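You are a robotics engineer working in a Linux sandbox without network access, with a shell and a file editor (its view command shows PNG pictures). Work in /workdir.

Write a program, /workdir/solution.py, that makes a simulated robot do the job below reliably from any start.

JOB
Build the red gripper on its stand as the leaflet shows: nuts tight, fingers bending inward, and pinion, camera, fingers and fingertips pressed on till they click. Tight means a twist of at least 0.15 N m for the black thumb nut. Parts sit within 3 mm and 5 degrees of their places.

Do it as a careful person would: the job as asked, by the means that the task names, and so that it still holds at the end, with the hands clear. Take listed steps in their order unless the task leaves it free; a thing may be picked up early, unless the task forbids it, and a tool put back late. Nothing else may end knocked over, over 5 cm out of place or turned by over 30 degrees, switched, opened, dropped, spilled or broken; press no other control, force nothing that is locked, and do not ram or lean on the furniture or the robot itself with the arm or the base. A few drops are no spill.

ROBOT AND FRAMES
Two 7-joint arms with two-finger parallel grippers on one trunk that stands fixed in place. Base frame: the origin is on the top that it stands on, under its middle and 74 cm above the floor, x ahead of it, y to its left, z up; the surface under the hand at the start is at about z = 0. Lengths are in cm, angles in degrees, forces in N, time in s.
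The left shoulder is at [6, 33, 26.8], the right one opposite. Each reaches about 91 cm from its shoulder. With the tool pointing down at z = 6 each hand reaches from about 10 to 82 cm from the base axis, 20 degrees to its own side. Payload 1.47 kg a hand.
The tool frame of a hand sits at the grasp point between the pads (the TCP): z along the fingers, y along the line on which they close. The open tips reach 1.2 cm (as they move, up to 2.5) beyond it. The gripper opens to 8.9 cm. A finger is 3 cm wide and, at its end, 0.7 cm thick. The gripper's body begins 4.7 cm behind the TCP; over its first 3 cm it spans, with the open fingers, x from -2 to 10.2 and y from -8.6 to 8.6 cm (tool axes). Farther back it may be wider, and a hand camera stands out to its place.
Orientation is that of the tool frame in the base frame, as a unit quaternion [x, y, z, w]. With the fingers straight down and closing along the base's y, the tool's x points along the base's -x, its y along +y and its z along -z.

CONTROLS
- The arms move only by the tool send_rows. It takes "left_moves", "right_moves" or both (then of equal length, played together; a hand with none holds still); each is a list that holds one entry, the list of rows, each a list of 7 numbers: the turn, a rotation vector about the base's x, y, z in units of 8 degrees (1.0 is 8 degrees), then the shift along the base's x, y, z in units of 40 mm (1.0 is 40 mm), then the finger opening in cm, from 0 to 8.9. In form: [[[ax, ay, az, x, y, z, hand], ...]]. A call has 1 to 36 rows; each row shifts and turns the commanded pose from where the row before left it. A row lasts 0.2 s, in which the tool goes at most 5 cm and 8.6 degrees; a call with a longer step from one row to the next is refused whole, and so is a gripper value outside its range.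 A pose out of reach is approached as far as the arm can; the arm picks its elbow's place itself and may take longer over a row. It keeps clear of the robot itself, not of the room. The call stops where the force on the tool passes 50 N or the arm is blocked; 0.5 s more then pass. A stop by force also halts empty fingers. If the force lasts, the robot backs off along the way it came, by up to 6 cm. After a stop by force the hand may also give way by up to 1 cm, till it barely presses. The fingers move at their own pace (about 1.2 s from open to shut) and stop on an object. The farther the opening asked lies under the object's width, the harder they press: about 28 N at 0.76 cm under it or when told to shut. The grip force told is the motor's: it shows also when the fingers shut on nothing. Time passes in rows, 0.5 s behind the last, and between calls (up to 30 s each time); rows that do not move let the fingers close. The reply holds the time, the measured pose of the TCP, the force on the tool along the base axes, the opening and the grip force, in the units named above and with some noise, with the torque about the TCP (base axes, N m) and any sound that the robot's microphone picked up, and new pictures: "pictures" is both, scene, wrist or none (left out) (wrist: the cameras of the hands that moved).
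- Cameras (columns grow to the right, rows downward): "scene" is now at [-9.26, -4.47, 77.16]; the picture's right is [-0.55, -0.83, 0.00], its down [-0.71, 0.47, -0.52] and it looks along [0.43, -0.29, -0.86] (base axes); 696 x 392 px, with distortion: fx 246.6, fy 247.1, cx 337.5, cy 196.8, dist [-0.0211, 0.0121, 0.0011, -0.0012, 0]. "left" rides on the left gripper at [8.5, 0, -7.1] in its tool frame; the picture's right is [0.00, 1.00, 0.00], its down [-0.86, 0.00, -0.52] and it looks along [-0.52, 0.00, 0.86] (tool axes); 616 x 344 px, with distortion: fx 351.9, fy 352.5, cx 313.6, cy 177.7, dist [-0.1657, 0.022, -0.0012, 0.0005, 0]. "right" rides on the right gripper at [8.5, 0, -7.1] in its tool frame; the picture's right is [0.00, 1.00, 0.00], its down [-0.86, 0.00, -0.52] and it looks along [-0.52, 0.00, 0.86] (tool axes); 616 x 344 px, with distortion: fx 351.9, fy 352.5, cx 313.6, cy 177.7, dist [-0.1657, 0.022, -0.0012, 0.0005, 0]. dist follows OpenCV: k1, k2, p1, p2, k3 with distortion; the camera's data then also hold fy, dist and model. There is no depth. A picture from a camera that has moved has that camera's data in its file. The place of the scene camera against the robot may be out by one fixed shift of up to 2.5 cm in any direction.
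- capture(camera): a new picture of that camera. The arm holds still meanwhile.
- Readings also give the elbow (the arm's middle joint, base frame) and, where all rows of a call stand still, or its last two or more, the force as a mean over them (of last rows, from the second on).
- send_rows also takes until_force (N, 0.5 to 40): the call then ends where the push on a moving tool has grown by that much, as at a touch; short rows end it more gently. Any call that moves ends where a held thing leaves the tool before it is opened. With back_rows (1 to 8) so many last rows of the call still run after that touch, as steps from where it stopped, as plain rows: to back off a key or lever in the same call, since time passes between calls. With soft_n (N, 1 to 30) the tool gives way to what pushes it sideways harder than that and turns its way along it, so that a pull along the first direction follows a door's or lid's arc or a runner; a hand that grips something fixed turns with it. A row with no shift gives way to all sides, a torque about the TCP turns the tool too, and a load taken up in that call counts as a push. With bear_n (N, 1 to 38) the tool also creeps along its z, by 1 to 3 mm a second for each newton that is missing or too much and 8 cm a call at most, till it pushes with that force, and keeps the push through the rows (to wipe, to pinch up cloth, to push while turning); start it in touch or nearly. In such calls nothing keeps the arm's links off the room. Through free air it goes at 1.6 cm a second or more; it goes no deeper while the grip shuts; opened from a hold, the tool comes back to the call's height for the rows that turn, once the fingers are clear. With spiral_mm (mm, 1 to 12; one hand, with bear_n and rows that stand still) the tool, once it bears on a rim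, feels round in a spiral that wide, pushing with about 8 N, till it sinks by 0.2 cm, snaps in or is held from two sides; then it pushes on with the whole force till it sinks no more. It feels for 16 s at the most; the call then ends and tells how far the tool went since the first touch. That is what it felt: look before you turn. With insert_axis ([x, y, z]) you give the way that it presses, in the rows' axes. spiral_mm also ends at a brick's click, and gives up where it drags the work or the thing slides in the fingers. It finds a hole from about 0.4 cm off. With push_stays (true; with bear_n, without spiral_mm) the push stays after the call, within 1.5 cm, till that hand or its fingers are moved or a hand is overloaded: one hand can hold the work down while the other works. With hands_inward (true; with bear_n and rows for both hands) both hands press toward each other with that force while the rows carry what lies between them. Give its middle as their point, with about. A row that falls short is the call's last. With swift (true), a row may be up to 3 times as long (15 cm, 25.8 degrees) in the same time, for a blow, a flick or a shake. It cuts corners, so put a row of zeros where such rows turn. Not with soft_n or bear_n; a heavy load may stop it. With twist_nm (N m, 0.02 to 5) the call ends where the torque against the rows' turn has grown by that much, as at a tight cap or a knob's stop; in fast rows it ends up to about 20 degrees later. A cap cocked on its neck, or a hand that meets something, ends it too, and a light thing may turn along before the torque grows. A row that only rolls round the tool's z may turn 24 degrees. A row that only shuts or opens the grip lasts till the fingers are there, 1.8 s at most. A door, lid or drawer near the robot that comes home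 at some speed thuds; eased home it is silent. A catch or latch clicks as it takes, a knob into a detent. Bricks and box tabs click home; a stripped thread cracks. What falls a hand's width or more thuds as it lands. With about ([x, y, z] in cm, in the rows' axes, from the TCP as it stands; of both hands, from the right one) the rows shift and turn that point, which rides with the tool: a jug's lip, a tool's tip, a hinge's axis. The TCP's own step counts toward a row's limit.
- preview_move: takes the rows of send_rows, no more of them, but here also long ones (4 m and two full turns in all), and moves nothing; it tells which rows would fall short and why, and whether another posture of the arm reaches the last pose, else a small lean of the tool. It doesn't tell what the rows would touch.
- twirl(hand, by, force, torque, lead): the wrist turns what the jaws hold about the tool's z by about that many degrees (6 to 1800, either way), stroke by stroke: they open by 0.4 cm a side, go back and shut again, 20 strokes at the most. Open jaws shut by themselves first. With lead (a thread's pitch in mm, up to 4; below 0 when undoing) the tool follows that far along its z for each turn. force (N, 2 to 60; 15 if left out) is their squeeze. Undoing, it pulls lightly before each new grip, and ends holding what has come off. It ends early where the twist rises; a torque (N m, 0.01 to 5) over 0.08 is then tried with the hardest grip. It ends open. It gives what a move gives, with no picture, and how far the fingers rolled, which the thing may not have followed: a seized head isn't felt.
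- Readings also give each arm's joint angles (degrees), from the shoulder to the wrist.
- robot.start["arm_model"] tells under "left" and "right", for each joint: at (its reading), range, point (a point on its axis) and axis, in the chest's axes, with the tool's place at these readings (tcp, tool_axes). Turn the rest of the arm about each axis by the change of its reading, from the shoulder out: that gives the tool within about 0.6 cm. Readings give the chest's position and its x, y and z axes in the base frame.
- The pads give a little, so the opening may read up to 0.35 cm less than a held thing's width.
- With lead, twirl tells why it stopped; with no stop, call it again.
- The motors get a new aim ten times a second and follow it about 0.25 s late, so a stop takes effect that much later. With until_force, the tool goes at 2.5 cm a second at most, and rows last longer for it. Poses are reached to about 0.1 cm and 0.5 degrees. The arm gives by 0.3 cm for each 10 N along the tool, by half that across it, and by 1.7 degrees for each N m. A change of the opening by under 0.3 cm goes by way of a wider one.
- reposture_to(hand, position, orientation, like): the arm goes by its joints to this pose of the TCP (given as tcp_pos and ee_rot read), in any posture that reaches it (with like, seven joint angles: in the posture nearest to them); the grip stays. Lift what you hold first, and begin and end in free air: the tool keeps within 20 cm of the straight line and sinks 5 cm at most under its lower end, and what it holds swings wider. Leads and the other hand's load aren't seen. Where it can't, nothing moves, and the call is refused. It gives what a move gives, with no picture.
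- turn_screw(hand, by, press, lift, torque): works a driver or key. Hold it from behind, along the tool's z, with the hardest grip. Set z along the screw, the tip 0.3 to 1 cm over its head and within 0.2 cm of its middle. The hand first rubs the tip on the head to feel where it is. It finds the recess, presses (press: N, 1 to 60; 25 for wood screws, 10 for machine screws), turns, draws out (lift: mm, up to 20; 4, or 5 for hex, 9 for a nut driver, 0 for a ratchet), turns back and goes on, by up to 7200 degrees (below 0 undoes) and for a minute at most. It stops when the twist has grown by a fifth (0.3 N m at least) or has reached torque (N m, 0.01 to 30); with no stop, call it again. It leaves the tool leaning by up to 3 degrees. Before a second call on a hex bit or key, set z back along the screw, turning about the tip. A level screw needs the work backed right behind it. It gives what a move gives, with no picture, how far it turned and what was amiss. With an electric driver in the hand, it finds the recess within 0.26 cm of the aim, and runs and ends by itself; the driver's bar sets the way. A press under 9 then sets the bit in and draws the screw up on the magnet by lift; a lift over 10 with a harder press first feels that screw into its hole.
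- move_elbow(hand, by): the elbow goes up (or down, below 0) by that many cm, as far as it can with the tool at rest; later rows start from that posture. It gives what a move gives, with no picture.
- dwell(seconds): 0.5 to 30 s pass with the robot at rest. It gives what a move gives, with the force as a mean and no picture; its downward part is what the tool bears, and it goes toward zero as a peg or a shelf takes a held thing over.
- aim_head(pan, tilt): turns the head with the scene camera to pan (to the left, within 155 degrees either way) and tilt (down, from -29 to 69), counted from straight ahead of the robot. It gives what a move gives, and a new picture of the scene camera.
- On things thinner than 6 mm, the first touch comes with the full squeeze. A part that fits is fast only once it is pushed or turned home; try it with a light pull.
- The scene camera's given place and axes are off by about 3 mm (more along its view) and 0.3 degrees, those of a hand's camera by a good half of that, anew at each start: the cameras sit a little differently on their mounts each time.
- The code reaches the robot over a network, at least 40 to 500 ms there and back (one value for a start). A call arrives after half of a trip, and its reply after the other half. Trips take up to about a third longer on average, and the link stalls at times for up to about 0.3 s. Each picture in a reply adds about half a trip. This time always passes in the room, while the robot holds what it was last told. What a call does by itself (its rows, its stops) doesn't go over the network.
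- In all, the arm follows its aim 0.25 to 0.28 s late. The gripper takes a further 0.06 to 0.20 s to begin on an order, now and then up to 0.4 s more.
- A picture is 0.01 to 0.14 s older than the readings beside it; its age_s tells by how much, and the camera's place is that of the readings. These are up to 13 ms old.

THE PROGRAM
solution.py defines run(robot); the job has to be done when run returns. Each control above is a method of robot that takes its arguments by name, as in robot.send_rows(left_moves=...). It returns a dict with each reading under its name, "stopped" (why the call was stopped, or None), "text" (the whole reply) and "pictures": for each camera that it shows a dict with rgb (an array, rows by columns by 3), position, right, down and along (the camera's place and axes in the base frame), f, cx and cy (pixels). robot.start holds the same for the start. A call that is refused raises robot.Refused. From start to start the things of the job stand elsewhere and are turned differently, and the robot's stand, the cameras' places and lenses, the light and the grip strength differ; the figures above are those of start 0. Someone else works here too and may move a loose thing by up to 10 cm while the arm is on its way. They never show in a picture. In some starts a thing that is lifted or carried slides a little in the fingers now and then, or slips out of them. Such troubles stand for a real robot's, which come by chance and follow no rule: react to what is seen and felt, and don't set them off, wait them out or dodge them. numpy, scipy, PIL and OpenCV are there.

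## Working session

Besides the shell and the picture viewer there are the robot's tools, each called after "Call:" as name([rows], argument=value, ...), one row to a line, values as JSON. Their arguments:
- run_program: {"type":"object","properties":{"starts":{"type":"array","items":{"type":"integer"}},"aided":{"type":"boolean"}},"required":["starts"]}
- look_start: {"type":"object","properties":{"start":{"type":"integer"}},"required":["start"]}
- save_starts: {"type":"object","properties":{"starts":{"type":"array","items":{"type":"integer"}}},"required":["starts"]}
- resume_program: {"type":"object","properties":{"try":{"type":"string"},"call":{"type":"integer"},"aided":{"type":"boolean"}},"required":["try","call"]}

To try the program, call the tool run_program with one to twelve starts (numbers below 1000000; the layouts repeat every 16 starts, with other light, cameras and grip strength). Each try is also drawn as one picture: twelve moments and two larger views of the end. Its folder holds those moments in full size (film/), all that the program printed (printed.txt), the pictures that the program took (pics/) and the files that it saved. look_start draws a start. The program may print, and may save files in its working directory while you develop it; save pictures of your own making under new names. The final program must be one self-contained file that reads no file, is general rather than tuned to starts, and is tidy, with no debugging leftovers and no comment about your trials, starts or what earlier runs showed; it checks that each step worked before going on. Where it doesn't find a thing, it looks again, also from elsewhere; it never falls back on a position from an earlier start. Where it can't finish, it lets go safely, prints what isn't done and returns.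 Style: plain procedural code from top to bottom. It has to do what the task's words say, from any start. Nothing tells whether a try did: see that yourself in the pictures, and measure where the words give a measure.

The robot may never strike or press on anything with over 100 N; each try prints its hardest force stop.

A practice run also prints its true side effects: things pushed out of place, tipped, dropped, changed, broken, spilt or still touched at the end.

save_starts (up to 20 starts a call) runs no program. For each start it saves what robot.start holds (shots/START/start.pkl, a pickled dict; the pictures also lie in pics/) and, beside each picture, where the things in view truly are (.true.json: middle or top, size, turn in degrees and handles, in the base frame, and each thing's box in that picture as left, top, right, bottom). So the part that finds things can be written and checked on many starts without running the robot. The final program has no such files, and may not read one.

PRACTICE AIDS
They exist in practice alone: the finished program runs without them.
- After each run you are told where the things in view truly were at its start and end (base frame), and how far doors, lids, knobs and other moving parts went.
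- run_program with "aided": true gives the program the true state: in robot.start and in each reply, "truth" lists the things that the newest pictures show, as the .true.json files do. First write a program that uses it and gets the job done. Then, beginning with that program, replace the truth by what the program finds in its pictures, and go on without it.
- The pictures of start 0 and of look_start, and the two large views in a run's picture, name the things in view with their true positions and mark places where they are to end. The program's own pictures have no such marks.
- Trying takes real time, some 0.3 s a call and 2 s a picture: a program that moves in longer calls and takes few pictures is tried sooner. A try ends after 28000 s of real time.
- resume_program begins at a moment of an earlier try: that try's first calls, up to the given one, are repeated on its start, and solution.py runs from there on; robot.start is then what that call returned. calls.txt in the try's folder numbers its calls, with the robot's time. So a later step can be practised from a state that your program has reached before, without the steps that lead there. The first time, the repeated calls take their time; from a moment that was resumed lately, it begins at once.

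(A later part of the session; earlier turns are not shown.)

```bash
cd /workdir; ls; ls src dev; wc -l src/*
```

```text
dev
pics
runs
shots
solution.py
src
start0
v
dev:
base.py
build.py
cam.py
devtail.py
e1.py
e2.py
e3.py
e4.py
layouts.txt
lib.py
meas.pkl
measure.py
par.sh
pm.py
pv.py
rv.py
sim.py
sv.py
t1.py
t10.py
t11.py
t12.py
t13.py
t14.py
t15.py
t16.py
t17.py
t18.py
t19.py
t2.py
t20.py
t21.py
t22.py
t23.py
t3.py
t4.py
t5.py
t6.py
t7.py
t8.py
t9.py
x1.py
x2.py
x3.py

src:
10_geom.py
20_models.py
30_edges.py
40_kin.py
45_move.py
47_travel.py
50_bench.py
55_find.py
60_grasp.py
62_search.py
65_work.py
90_run.py
  136 src/10_geom.py
   68 src/20_models.py
  125 src/30_edges.py
  167 src/40_kin.py
   87 src/45_move.py
  124 src/47_travel.py
   96 src/50_bench.py
  398 src/55_find.py
  184 src/60_grasp.py
   69 src/62_search.py
  367 src/65_work.py
   48 src/90_run.py
 1869 total
```

```bash
cd /workdir; cat src/10_geom.py src/20_models.py
```

```text
from itertools import product
from types import SimpleNamespace

import cv2
import numpy as np
from scipy.spatial import ConvexHull
from scipy.spatial.transform import Rotation


# ---------------------------------------------------------------- frames (4 x 4 matrices; cm and degrees)

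def frame(x=0.0, y=0.0, z=0.0, yaw=0.0):
    c, s = np.cos(np.radians(yaw)), np.sin(np.radians(yaw))
    return np.array([[c, -s, 0, x], [s, c, 0, y], [0, 0, 1, z], [0, 0, 0, 1.0]])


def nudge(shift=(0, 0, 0), turn=(0, 0, 0)):
    pose = np.eye(4)
    pose[:3, :3] = cv2.Rodrigues(np.radians(np.array(turn, float)))[0]
    pose[:3, 3] = shift
    return pose


def inverse(pose):
    back = np.eye(4)
    back[:3, :3] = pose[:3, :3].T
    back[:3, 3] = -pose[:3, 3] @ pose[:3, :3]
    return back


def carry(pose, points):
    return np.asarray(points, float) @ pose[:3, :3].T + pose[:3, 3]


def turn_between(start, end):
    return Rotation.from_matrix(end[:3, :3] @ start[:3, :3].T).as_rotvec(degrees=True)


def yaw_of(pose):
    return np.degrees(np.arctan2(pose[1, 0], pose[0, 0]))


def wrap(angle, period=360.0):
    return (angle + period / 2) % period - period / 2


def norm(vector):
    return np.linalg.norm(vector, axis=-1)


# ---------------------------------------------------------------- shapes made of convex solids

def rectangle(x0, x1, y0, y1):
    return np.array([[x0, y0], [x1, y0], [x1, y1], [x0, y1]], float)


def circle(radius, x=0.0, y=0.0, corners=28):
    angle = np.arange(corners) * 2 * np.pi / corners
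    return np.c_[x + radius * np.cos(angle), y + radius * np.sin(angle)]


def loop(outline, z):
    return np.c_[outline, np.full(len(outline), z)]


def prism(outline, z0, z1, top=None):
    return np.array([loop(outline, z0), loop(outline if top is None else top, z1)])


def box(x0, x1, y0, y1, z0, z1):
    return prism(rectangle(x0, x1, y0, y1), z0, z1)


def faces(solid):
    planes = ConvexHull(solid.reshape(-1, 3)).equations
    return planes[np.unique(planes.round(4) + 0.0, axis=0, return_index=True)[1]]


def depth_in(planes, points):
    """How far each point lies outside the nearest solid (below 0: inside)."""
    return np.min([(points @ p[:, :3].T + p[:, 3]).max(-1) for p in planes], axis=0)


def shape(solids, marks=(), spacing=0.15):
    """Solids, with sample points along their creases, along drawn marks and down their round sides."""
    planes = [faces(solid) for solid in solids]
    lines = []
    for low, high in solids:
        for ring in (low, high):
            lines += [(a, b, 0, None) for a, b in zip(ring, np.roll(ring, -1, 0))]
        sides = np.cross(np.roll(low, -1, 0) - low, high - low)
        for k in range(len(low)):
            lines.append((low[k], high[k], 0, None) if len(low) < 12 else (low[k], high[k], 2, sides[[k - 1, k]]))
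    for ring in marks:
        lines += [(a, b, 1, None) for a, b in zip(ring, np.roll(ring, -1, 0))]
    points, ways, sorts, flanks, lengths = [], [], [], [], []
    for a, b, sort, flank in lines:
        count = max(1, int(round(norm(b - a) / spacing)))
        for k in range(count):
            points.append(a + (b - a) * (k + 0.5) / count)
            ways.append((b - a) / norm(b - a))
            sorts.append(sort)
            flanks.append(np.zeros((2, 3)) if flank is None else flank)
            lengths.append(norm(b - a) / count / spacing)
    points, ways, sorts, flanks, lengths = map(np.array, (points, ways, sorts, flanks, lengths))
    across = np.cross(ways, [0.31, 0.43, 0.85])
    across /= norm(across)[:, None]
    angle = np.arange(16)[:, None, None] * np.pi / 8
    probes = points + 0.02 * (np.cos(angle) * across + np.sin(angle) * np.cross(ways, across))
    buried = (depth_in(planes, probes) < 0).sum(0)
    keep = np.where(sorts == 0, (buried != 8) & (buried < 15), buried < 12)
    return dict(solids=solids, planes=planes, points=points[keep], ways=ways[keep], round=sorts[keep] == 2,
                flanks=flanks[keep], weights=np.minimum(lengths[keep], 1.0),
                corners=np.vstack([solid.reshape(-1, 3) for solid in solids]))


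def hidden(planes, points, eye, margin=-0.012):
    """Which points a solid hides from the eye."""
    blocked = np.zeros(len(points), bool)
    for p in planes:
        near = points @ p[:, :3].T + p[:, 3] - margin
        far = p[:, :3] @ eye + p[:, 3] - margin
        share = near / np.where(np.abs(near - far) < 1e-9, 1e-9, near - far)
        enter = np.where(near > 0, np.where(far > 0, 2.0, share), 0.0).max(1)
        leave = np.where((near <= 0) & (far > 0), share, 1.0).min(1)
        blocked |= enter < leave
    return blocked


def seen_edges(model, eye):
    sight = eye - model["points"]
    facing = np.einsum("nkj,nj->nk", model["flanks"], sight) > 0
    index = np.flatnonzero(~model["round"] | (facing[:, 0] != facing[:, 1]))
    return index[~hidden(model["planes"], model["points"][index], eye)]


# ---------------------------------------------------------------- the kit, measured in cm

STUDS = [(-6.2, 3.1), (6.2, 3.1), (-6.2, -3.1), (6.2, -3.1)]
HOUSING_TOP, DECK_BOTTOM, DECK_FLOOR, COVER_BOTTOM, COVER_TOP, STUD_TOP = 3.77, 5.97, 6.57, 7.57, 8.37, 9.55


def eared_plate(z0, z1):
    ear = np.array([[4.6, -2.5], [5.7, -3.9], [6.6, -3.9], [7, -3.5], [7, 3.5], [6.6, 3.9], [5.7, 3.9], [4.6, 2.5]])
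    return [box(-4.65, 4.65, -2.5, 2.5, z0, z1), prism(ear, z0, z1), prism(-ear, z0, z1)]


def ring(radius, z):
    return loop(circle(radius, corners=12), z)


def tube(radius, height, bore):
    return shape([prism(circle(radius), 0, height)], [loop(circle(bore, corners=12), z) for z in (0, height)])


STAND = shape(
    [box(-8.45, 8.45, -5.47, 5.47, 0, 0.72), prism(circle(3.13), 0.72, 1.37)] + eared_plate(2.0, HOUSING_TOP)
    + [prism(circle(0.24, x, y, 12), HOUSING_TOP, STUD_TOP) for x, y in STUDS]
    + [prism(circle(0.39, x, y, 12), 0.72, 1.04) for x in (-7.7, 7.7) for y in (-4.7, 4.7)],
    [loop(rectangle(-3.07, 1.07, -1.17, 1.17), HOUSING_TOP), loop(rectangle(2.93, 4.27, -1.77, 1.77), HOUSING_TOP)],
    0.25)
LEAFLET = shape([prism(rectangle(-21.3, 21.3, 0, 19), 0, 27, rectangle(-21.3, 21.3, 14.5, 14.8))], spacing=1.0)
SHAPES = {
    "driver": shape([box(-0.58, 0.58, -1.68, 1.68, 0, 3.16)],
                    [loop(rectangle(-0.58, 0.58, -1.68, 1.68), z) for z in (0.47, 2.23)]),
    "servo": shape([box(-1.98, 1.98, -1.08, 1.08, 0, 3.36), prism(circle(0.3, 1, 0, 12), 3.36, 5.0)],
                   [loop(rectangle(-1.98, 1.98, -1.08, 1.08), z) for z in (0.66, 2.56)]),
    "sleeve": tube(0.69, 2.19, 0.33),
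    "deck": shape(eared_plate(0, 0.6) + [prism(circle(0.73, x, y, 20), 0.6, 1.58) for x, y in STUDS]
                  + [prism(side * rectangle(-5.2, 5.2, 2.17, 2.5), 0.6, 1.56) for side in (1, -1)],
                  [loop(circle(0.3, x, y, 12), z) for x, y in STUDS for z in (0, 1.58)]
                  + [loop(circle(0.49, corners=16), z) for z in (0, 0.6)], 0.25),
    "pinion": tube(0.96, 0.86, 0.32),
    "slider": shape([box(-1.0, 0.9, -2.1, 0.8, 0, 0.86), box(0.85, 5.5, -2.1, -0.96, 0, 0.86),
                     box(-0.59, 0.59, -0.59, 0.59, 0.86, 3.02)]),
    "cover": shape(eared_plate(0, 0.79) + [prism(circle(0.39, corners=16), 0.79, 1.43)],
                   [loop(circle(0.31, x, y, 12), z) for x, y in STUDS for z in (0, 0.79)]
                   + [loop(side * rectangle(2.35, 4.65, -0.7, 0.7), z) for side in (1, -1) for z in (0, 0.79)], 0.25),
    "nut": shape([prism(circle(0.56), 0, 0.81), prism(circle(1.0), 0.81, 1.96)],
                 [loop(circle(0.33, corners=12), z) for z in (0, 1.96)]),
    "camera": shape([prism(circle(1.07), 0, 1.32), prism(circle(1.07), 1.32, 1.53, circle(0.93))],
                    [loop(circle(0.57, corners=20), 1.53), loop(circle(0.38, corners=12), 1.53)]),
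    "finger": shape([box(-1.08, 1.08, -1.08, 1.08, 0, 1.77),
                     prism(rectangle(-1.08, 0.96, -1.08, 1.08), 1.77, 4.37, rectangle(0.54, 1.67, -0.85, 0.85)),
                     box(0.72, 1.5, -0.68, 0.68, 4.37, 5.7)]),
    "fingertip": shape([box(-0.74, 0.74, -1.03, 1.03, 0, 1.98)]),
    "brass nut": shape([prism(circle(0.55), 0, 0.7), prism(circle(0.97), 0.7, 1.7)], [ring(0.3, 1.7)]),
    "stand": STAND,
}
SHAPES["driver"]["weights"][SHAPES["driver"]["points"][:, 2] > 2.4] *= 0.3
COUNTS = {"driver": 1, "servo": 1, "sleeve": 4, "deck": 1, "pinion": 1, "slider": 2, "cover": 1, "nut": 4, "camera": 1,
          "finger": 2, "fingertip": 2}
ROUND = ("sleeve", "pinion", "nut", "camera", "brass nut")
TWO_WAY = ("driver", "deck", "cover", "fingertip")
REVERSIBLE = ("sleeve", "pinion")
CLICKING = ("pinion", "camera", "finger", "fingertip")
TINTS = {"driver": ("green", "grey"), "servo": ("purple", "dark"), "sleeve": ("grey",), "deck": ("grey",),
         "pinion": ("yellow",), "slider": ("yellow",), "cover": ("red",), "nut": ("dark",), "camera": ("grey",),
         "finger": ("red",), "fingertip": ("dark",), "brass nut": ("yellow",)}
# Two rings on a part's top, and the bounds of how much brighter the first is than the second.
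CONTRASTS = {"nut": [(ring(0.62, 1.96), ring(0.08, 1.96), 0.12, 9), (ring(0.55, 1.96), ring(0.8, 1.96), -0.25, 0.25)],
             "camera": [(ring(0.47, 1.53), ring(0.85, 1.53), 0.55, 9), (ring(0.98, 1.45), ring(0.85, 1.53), -9, 0.08)],
             "sleeve": [(ring(0.5, 2.19), ring(0.08, 2.19), 0.2, 9), (ring(0.5, 2.19), ring(0.95, 2.19), -0.25, 0.9)],
             "fingertip": [(ring(0.5, 1.98), ring(0.08, 1.98), -0.1, 0.1)]}
```

```bash
cd /workdir; cat src/30_edges.py src/40_kin.py src/45_move.py
```

```text
# ---------------------------------------------------------------- pictures and the fitting of shapes to their edges

def pixels(view, local):
    """Where points, given in the camera's own frame, fall in its picture."""
    depth = np.maximum(local[..., 2], 0.5)
    x, y = np.clip(local[..., 0] / depth, -1.7, 1.7), np.clip(local[..., 1] / depth, -1.7, 1.7)
    k1, k2, p1, p2, k3 = view["dist"]
    r2 = x * x + y * y
    gain = 1 + r2 * (k1 + r2 * (k2 + r2 * k3))
    u = x * gain + 2 * p1 * x * y + p2 * (r2 + 2 * x * x)
    v = y * gain + p1 * (r2 + 2 * y * y) + 2 * p2 * x * y
    return np.stack([u, v], -1) * view["focal"] + view["centre"]


def project(view, points):
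    return pixels(view, carry(inverse(view["pose"]), points))


def on_level(view, spots, z):
    """The points at height z that these pixels show."""
    lens = np.array([[view["focal"][0], 0, view["centre"][0]], [0, view["focal"][1], view["centre"][1]], [0, 0, 1]])
    flat = cv2.undistortPointsIter(np.array(spots, float).reshape(-1, 1, 2), lens, view["dist"], None, None,
                                   (cv2.TERM_CRITERIA_COUNT, 12, 0))[:, 0]
    rays = np.c_[flat, np.ones(len(flat))] @ view["pose"][:3, :3].T
    eye = view["pose"][:3, 3]
    return eye + rays * ((z - eye[2]) / np.minimum(rays[:, 2], -0.05))[:, None]


def sample(image, spots):
    spots = np.asarray(spots, np.float32)
    flat = spots.reshape(-1, spots.shape[-2], 2)
    values = cv2.remap(image, flat[..., 0], flat[..., 1], cv2.INTER_LINEAR, borderMode=cv2.BORDER_REPLICATE)
    return values.reshape(spots.shape[:-1] + image.shape[2:])


def in_picture(view, spots, border=3):
    height, width = view["rgb"].shape[:2]
    return (spots >= border).all(-1) & (spots <= [width - 1 - border, height - 1 - border]).all(-1)


def make_view(picture, correction):
    pose = np.eye(4)
    pose[:3, :3] = Rotation.from_matrix(np.array([picture["right"], picture["down"], picture["along"]]).T).as_matrix()
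    pose[:3, 3] = picture["position"]
    rgb = np.array(picture["rgb"], np.uint8)
    tone = cv2.GaussianBlur(np.sqrt(rgb.astype(np.float32) + 10), (0, 0), 0.6)
    return dict(rgb=rgb, tone=tone, told=pose, pose=pose @ correction, dist=np.array(picture["dist"], float),
                focal=np.array([picture["f"], picture.get("fy", picture["f"])]),
                centre=np.array([picture["cx"], picture["cy"]]), blockers=[])


def edge_points(view, model, local, blockers=()):
    """The model's edge samples that the camera can see when the model lies at local in the camera's frame."""
    index = seen_edges(model, inverse(local)[:3, 3])
    points = carry(local, model["points"][index])
    keep = in_picture(view, pixels(view, points)) & (points[:, 2] > 3)
    for planes, pose in list(view["blockers"]) + [(p, inverse(view["pose"]) @ w) for p, w in blockers]:
        back = inverse(pose)
        keep &= ~hidden(planes, carry(back, points), back[:3, 3], 0.06)
    return index[keep]


def match_edges(view, model, local, index, reach):
    """For each edge sample: its pixel, its normal, the offset to the picture's edge and that edge's clearness."""
    spots = pixels(view, carry(local, model["points"][index]))
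    along = pixels(view, carry(local, model["points"][index] + 0.02 * model["ways"][index])) - spots
    along /= np.maximum(norm(along), 1e-6)[:, None]
    normal = np.c_[-along[:, 1], along[:, 0]]
    steps = np.arange(-2 * np.ceil(reach) - 2, 2 * np.ceil(reach) + 3) / 2
    line = spots[:, None] + steps[:, None] * normal[:, None]
    profile = sum(sample(view["tone"], line + side * along[:, None]) for side in (-1, 0, 1)) / 3
    slope = norm(profile[:, 2:] - profile[:, :-2])
    before, middle, after = slope[:, :-2], slope[:, 1:-1], slope[:, 2:]
    offsets = steps[2:-2] + 0.25 * (before - after) / np.minimum(before - 2 * middle + after, -1e-6)
    clear = middle ** 2 / (middle ** 2 + 0.3 ** 2) * ((middle >= before) & (middle > after))
    best = (clear * middle ** 0.3 * np.exp(-0.5 * (steps[2:-2] / (0.6 * reach)) ** 2)).argmax(1)
    rows = np.arange(len(index))
    return spots, normal, np.clip(offsets[rows, best], -reach - 1, reach + 1), clear[rows, best]


def fit(scenes, place, guess, spread, reaches=(5, 3, 2, 1.5, 1.5)):
    """Adjusts the numbers in guess until the edges of the models lie on those in the pictures.

    scenes lists (view, model, blockers); place(numbers, k) gives the model's pose in the k-th camera's frame.
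    Returns the numbers and the share of the model's edges that the pictures bear out."""
    numbers, spread = np.array(guess, float), np.array(spread, float)
    support, shown = 0.0, {}
    for stage, reach in enumerate(reaches):
        blocks, misses, weights, lengths = [], [], [], []
        for k, (view, model, blockers) in enumerate(scenes):
            local = place(numbers, k)
            if stage % 2 == 0:
                shown[k] = edge_points(view, model, local, blockers)
            index = shown[k]
            if len(index) < 4:
                continue
            spots, normal, offset, clear = match_edges(view, model, local, index, reach)
            moved = [pixels(view, carry(place(numbers + 1e-3 * unit, k), model["points"][index]))
                     for unit in np.eye(len(numbers))]
            blocks.append(np.einsum("pnj,nj->np", np.array(moved) - spots, normal) * 1e3)
            misses.append(offset)
            weights.append(clear * model["weights"][index])
            lengths.append(model["weights"][index])
        if not blocks:
            return numbers, 0.0
        slopes, misses, weights = np.vstack(blocks), np.concatenate(misses), np.concatenate(weights)
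        step = np.zeros(len(numbers))
        for scale in (reach, 0.5 * reach, 0.35 * reach):
            trust = weights / (1 + ((misses - slopes @ step) / scale) ** 2) ** 2
            step = np.linalg.solve(slopes.T @ (slopes * trust[:, None]) + np.diag(spread ** -2),
                                   slopes.T @ (misses * trust) + (guess - numbers) / spread ** 2)
        numbers += step
        support = (weights * np.exp(-0.5 * ((misses - slopes @ step) / 0.7) ** 2)).sum() / np.concatenate(lengths).sum()
    return numbers, support


def fit_standing(views, model, pose, blockers=(), spread=(1, 1, 20), reaches=(5, 3, 2, 1.5, 1.5)):
    """Fits the place and yaw of a thing that stands level."""
    backs = [inverse(view["pose"]) for view in views]
    moved = lambda n: frame(*(pose[:2, 3] + n[:2]), 0, n[2]) @ frame(*-pose[:2, 3]) @ pose
    numbers, support = fit([(view, model, blockers) for view in views], lambda n, k: backs[k] @ moved(n),
                           np.zeros(3), spread, reaches)
    return moved(numbers), support


# ---------------------------------------------------------------- the robot's body and the room for it

SHOULDERS = {"left": np.array([6.0, 33.0]), "right": np.array([6.0, -33.0])}
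OTHER = {"left": "right", "right": "left"}
DOWN = np.diag([-1.0, 1.0, -1.0, 1.0])
MOUNT = nudge((8.5, 0, -7.1), (0, -31.07, 0)) @ frame(yaw=90)
WIDE = 8.9
# Ways to hold the arm, with their costs: elbow up; elbow to a side; wrist turned over, which reaches near the shoulder.
STYLES = [((0, 5, 0, 120, 0, 55, 180), 0), ((30, -15, -45, 160, -40, 35, 205), 4), ((20, -5, -35, 160, 150, -25, 0), 6),
          ((-30, -15, 45, 160, 40, 35, 155), 7), ((-20, -5, 35, 160, -150, -25, 0), 9)]


def tip_reach(opening):
    """How far the fingertips stand out beyond the TCP; the fingers swing on 5.5 cm links."""
    return np.sqrt(5.5 ** 2 - (opening / 2 - 0.9) ** 2) - 2.98


def finger_solids(opening):
    y, tip = opening / 2, tip_reach(opening)
    return [faces(prism(side * outline, z0, z1)) for side in (1, -1) for outline, z0, z1 in (
        (rectangle(-1.6, 1.6, y, y + 0.7), tip - 4.1, tip), (rectangle(-0.9, 0.9, y, y + 1.25), tip - 4.1, tip - 0.9),
        (rectangle(-1.6, 1.6, y, y + 2.5), -7, tip - 3.7))]


def hand_balls(opening):
    """The hand as balls (x, y, z, radius) in the tool frame."""
    y, tip = opening / 2, tip_reach(opening)
    elbow = np.array([np.interp(opening, [0, 2, 5, WIDE], [4.4, 5.3, 6.5, 7.8]),
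                      np.interp(opening, [0, 2, 5, WIDE], [-4.1, -4.4, -5.0, -6.7])])
    half = [(x, y + 0.32, tip - up, 0.32) for x in (-1.25, -0.62, 0, 0.62, 1.25) for up in (0.32, 0.9, 1.6, 2.4, 3.2)]
    half += [(x, y + 0.6, tip - up, 0.6) for x in (-0.35, 0.35) for up in (1.5, 2.3, 3.1)]
    half += [(x, y + 1.0, tip - 4.4, 0.85) for x in (-0.75, 0.75)]
    half += [(0, *(elbow + share * ([y + 1.1, tip - 4.4] - elbow)), 0.95) for share in (0, 0.3, 0.6)]
    half += [(x, side, -6.0, 1.45) for x in (-0.9, 0.6, 2.2) for side in (0, 2, 4)]
    half += [(0.2, 1.8, z, 3.8) for z in (-8.5, -11.5, -14.5)]
    half = np.array(half)
    boom = [(9.4, 0, -8.3, 2.2), (7, 0, -10, 1.2), (5, 0, -11.2, 1.2), (-4.2, 0, -9, 2), (-4.2, 0, -11, 2)]
    return np.vstack([half, half * [1, -1, 1, 1], boom])


def trunk_solids():
    solids = [prism(circle(4.95, corners=16), 0, 5.7), prism(circle(2.8, corners=12), 5.7, 10),
              box(-8, 7.45, -2.75, 2.75, 9.5, 10.9), prism(circle(3.45, -8, 0, 12), 7, 10.9),
              prism(circle(1.8, -0.3, 0, 12), 10, 45, circle(1.9, -8.9, 0, 12)),
              prism(circle(2, -8.9, 0, 8), 45, 70, circle(4, -13, 0, 8)), box(-22, 0, -10, 10, 68, 95)]
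    for x, y in SHOULDERS.values():
        solids += [prism(circle(6.5, x, y, 16), 0, 1.2), prism(circle(4.9, x, y, 16), 0, 30),
                   box(x - 10, x, y - 3, y + 3, 0, 7)]
    return solids


def obstacle(solid, pose=np.eye(4)):
    corners = carry(pose, solid.reshape(-1, 3))
    return dict(planes=faces(corners), low=corners.min(0), high=corners.max(0))


def forward(w, hand, angles):
    """For rows of joint angles: the tool's poses, and a point on each joint's axis with that axis."""
    model = w.arm_model[hand]
    turns = np.radians(np.atleast_2d(angles) - model["at"])
    turned, shift = np.tile(np.eye(3), (len(turns), 1, 1)), np.tile(w.chest, (len(turns), 1))
    points, axes = [], []
    for point, axis, turn in zip(np.array(model["point"]), np.array(model["axis"]), turns.T):
        cross = np.cross(np.eye(3), axis / norm(axis))
        points.append(turned @ point + shift)
        axes.append(turned @ axis)
        turned = turned @ (np.eye(3) + np.sin(turn)[:, None, None] * cross
                           + (1 - np.cos(turn))[:, None, None] * (cross @ cross))
        shift = points[-1] - turned @ point
    poses = np.tile(np.eye(4), (len(turns), 1, 1))
    poses[:, :3, :3] = turned @ np.array(model["tool_axes"]).T
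    poses[:, :3, 3] = turned @ model["tcp"] + shift
    return poses, np.stack(points, 1), np.stack(axes, 1)


def postures(w, hand, poses, style=STYLES[0][0], seed=None):
    """Joint angles for these tool poses, and how far each set keeps off the limits (below 0: out of reach)."""
    poses = np.array(poses).reshape(-1, 4, 4)
    side = 1 if hand == "right" else -1
    if seed is None:
        out = poses[:, :2, 3] - 20 * poses[:, :2, 2] - SHOULDERS[hand]
        bearing = np.degrees(np.arctan2(out[:, 1], out[:, 0]))
        yaw = np.degrees(np.arctan2(-poses[:, 0, 1], poses[:, 1, 1]))
        angles = np.tile(np.array(style, float), (len(poses), 1))
        angles[:, 0] += side * bearing
        angles[:, 6] += side * (bearing - yaw)
    else:
        angles = np.array(seed, float) + np.zeros((len(poses), 7))
    error = np.ones((len(poses), 6))
    for _ in range(30):
        live = np.flatnonzero(norm(error) > 0.02)
        if not len(live):
            break
        now, points, axes = forward(w, hand, angles[live])
        turn = Rotation.from_matrix(poses[live, :3, :3] @ now[:, :3, :3].transpose(0, 2, 1)).as_rotvec()
        error[live] = np.c_[poses[live, :3, 3] - now[:, :3, 3], 20 * turn]
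        slopes = np.concatenate([np.cross(axes, now[:, None, :3, 3] - points), 20 * axes], 2)
        slopes[:, 2] = 0
        step = np.degrees(slopes @ np.linalg.solve(slopes.transpose(0, 2, 1) @ slopes + np.eye(6), error[live, :, None]))
        angles[live] += step[..., 0] / np.maximum(1, np.abs(step).max(1) / 25)
    if seed is None:
        angles[:, [0, 6]] = wrap(angles[:, [0, 6]])
    limits = np.array(w.arm_model[hand]["range"], float)
    limits[1, 0], limits[3, 0] = -80, 20
    spare = np.minimum(angles - limits[:, 0], limits[:, 1] - angles).min(1)
    return angles, np.where(norm(error) < 0.1, spare, -99.0)


def arm_balls(w, hand, angles):
    poses, points, axes = forward(w, hand, angles)
    shoulder, elbow, wrist, flange = points[:, 1], points[:, 3], points[:, 5], points[:, 6]
    crook = wrist - axes[:, 4] * ((wrist - elbow) * axes[:, 4]).sum(1, keepdims=True)
    balls = [(shoulder + share * (elbow - shoulder), 9.0) for share in (0.4, 0.7, 1)]
    balls += [(crook + share * (wrist - crook), 7.5) for share in (0, 0.25, 0.5, 0.75, 1)]
    balls += [(flange - back * poses[:, :3, 2], 5.0) for back in (3, 7, 11)]
    return poses, np.stack([np.c_[centre, np.full(len(centre), radius)] for centre, radius in balls], 1)


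def gaps(balls, obstacles, cap=4.0):
    """For each row of balls, the least distance to the obstacles."""
    flat = balls.reshape(-1, 4)
    least = np.full(len(flat), cap)
    low, high = flat[:, :3] - flat[:, 3:] - cap, flat[:, :3] + flat[:, 3:] + cap
    lowest, highest = low.min(0), high.max(0)
    for thing in obstacles:
        if (lowest < thing["high"]).all() and (highest > thing["low"]).all():
            near = np.flatnonzero(((low < thing["high"]) & (high > thing["low"])).all(1))
            outside = norm(np.maximum(0, np.maximum(thing["low"] - flat[near, :3], flat[near, :3] - thing["high"])))
            distance = np.maximum(depth_in([thing["planes"]], flat[near, :3]), np.where(outside > 0, outside, -9))
            least[near] = np.minimum(least[near], distance - flat[near, 3])
    return least.reshape(balls.shape[:-1]).min(-1)


def placed_balls(poses, balls):
    centres = np.einsum("nij,bj->nbi", poses[:, :3, :3], balls[:, :3]) + poses[:, None, :3, 3]
    return np.concatenate([centres, np.broadcast_to(balls[:, 3:], centres.shape[:2] + (1,))], 2)


def resting(w, hand):
    """The angles at which this arm waits while the other works."""
    return w.rest.get(hand, w.read[hand + "_joint angles"])


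def room_for_arm(w, hand, angles, obstacles):
    """The least distance from the arm's links to the obstacles and the other arm, and from the hand to its upper arm."""
    poses, balls = arm_balls(w, hand, angles)
    other = arm_balls(w, OTHER[hand], resting(w, OTHER[hand]))[1][0]
    between = norm(balls[:, :, None, :3] - other[:, :3]) - balls[:, :, None, 3] - other[:, 3]
    body, shoulder = placed_balls(poses, hand_balls(3)[hand_balls(3)[:, 3] > 1.9]), np.array([*SHOULDERS[hand], 26.8])
    upper, offsets = balls[:, 2:3, :3] - shoulder, body[..., :3] - shoulder
    along = np.clip((offsets * upper).sum(2) / (upper * upper).sum(2), 0, 1)
    folded = (norm(offsets - along[..., None] * upper) - body[..., 3]).min(1) - 7.8 - 2.5 * (np.atleast_2d(angles)[:, 2] > 15)
    return np.min([gaps(balls[:, 1:], obstacles), between.min((1, 2)), folded], axis=0)


def room_for_hand(w, hand, poses, balls, obstacles):
    """The least distance from these balls of the hand to the obstacles, the other arm, the columns and the bench."""
    placed = placed_balls(np.array(poses).reshape(-1, 4, 4), balls)
    pose, links = arm_balls(w, OTHER[hand], resting(w, OTHER[hand]))
    least = gaps(placed, obstacles)
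    for shoulder in SHOULDERS.values():
        above = np.maximum(0, placed[..., 2] - 28)
        least = np.minimum(least, (np.hypot(norm(placed[..., :2] - shoulder), above) - placed[..., 3]).min(1) - 7.6)
    big = placed[:, balls[:, 3] > 0.9]
    for ball in np.vstack([links[0], np.r_[carry(pose[0], [2, 0, -7]), 11.0]]):
        least = np.minimum(least, (norm(big[..., :3] - ball[:3]) - big[..., 3] - ball[3]).min(1))
    return np.minimum(least, (big[..., 2] - big[..., 3]).min(1))
# ---------------------------------------------------------------- moving and looking

def order(w, name, **arguments):
    reply = getattr(w.robot, name)(**arguments)
    w.read.update(reply)
    w.heard += "".join(line for line in reply["text"].splitlines() if line.startswith("heard"))
    return reply


def tool(w, hand):
    pose = np.eye(4)
    pose[:3, :3] = Rotation.from_quat(w.read[hand + "_ee_rot"]).as_matrix()
    pose[:3, 3] = w.read[hand + "_tcp_pos"]
    return pose


def joints(w, hand):
    return np.array(w.read[hand + "_joint angles"], float)


def opening_of(w, hand):
    return w.read[hand + "_gripper_width"]


def raised(pose, height):
    return frame(z=height) @ pose


def between(start, end, share):
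    pose = nudge(turn=share * turn_between(start, end)) @ start
    pose[:3, 3] = start[:3, 3] + share * (end[:3, 3] - start[:3, 3])
    return pose


def play(w, hand, poses, **options):
    """Sends one row for each of these poses of the tool, and keeps track of the pose that the robot then aims at."""
    legs = list(zip([w.aim[hand], *poses], poses))
    rows = np.array([[*turn_between(a, b) / 8, *(b[:3, 3] - a[:3, 3]) / 4, w.grip[hand]] for a, b in legs])
    reply = order(w, "send_rows", **{hand + "_moves": [rows.tolist()]}, **options)
    w.aim[hand] = tool(w, hand) if reply["stopped"] or "bear_n" in options else poses[-1]
    if "row's line" in (reply["stopped"] or ""):
        passed = [between(a, b, share) for a, b in legs for share in np.linspace(0, 1, 12)]
        w.aim[hand] = min(passed, key=lambda pose: norm(pose[:3, 3] - tool(w, hand)[:3, 3]))
    return reply


def eased(length, pace):
    """Shares of a way, for rows that go at most pace cm each and that ease in and out."""
    count = int(np.clip(np.ceil(length / pace * 1.6), 2, 30))
    return (1 - np.cos(np.linspace(0, np.pi, count + 1)[1:])) / 2


def glide(w, hand, goal, pace=2.0, **options):
    start = w.aim[hand]
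    length = max(norm(goal[:3, 3] - start[:3, 3]), norm(turn_between(start, goal)) / 2.5)
    return play(w, hand, [between(start, goal, share) for share in eased(length, pace)], **options)


def set_grip(w, hand, opening):
    w.grip[hand] = float(np.clip(opening, 0, WIDE))
    return play(w, hand, [w.aim[hand]])


def jump(w, hand, pose, angles):
    """One move by the joints; False if the robot refuses it or stops short."""
    try:
        reply = order(w, "reposture_to", hand=hand, position=list(map(float, pose[:3, 3])),
                      orientation=list(map(float, Rotation.from_matrix(pose[:3, :3]).as_quat())),
                      like=list(map(float, angles)))
    except w.robot.Refused:
        return False
    w.aim[hand] = tool(w, hand) if reply["stopped"] else pose
    return not reply["stopped"]


def look(w, hand):
    view = make_view(order(w, "capture", camera=hand)["pictures"][hand], w.correction[hand])
    view.update(hand=hand, tool=view["told"] @ inverse(MOUNT),
                blockers=[(finger_solids(opening_of(w, hand)), inverse(MOUNT @ w.correction[hand]))])
    return view


def overview(w, picture):
    """A picture of the head's camera, with the arms that stand in its way as balls."""
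    arms = [[*arm_balls(w, hand, joints(w, hand))[1][0], [*carry(tool(w, hand), [2, 0, -7]), 11], [*SHOULDERS[hand], 27, 9]]
            for hand in OTHER]
    return dict(make_view(picture, np.eye(4)), arms=np.vstack(arms))
```

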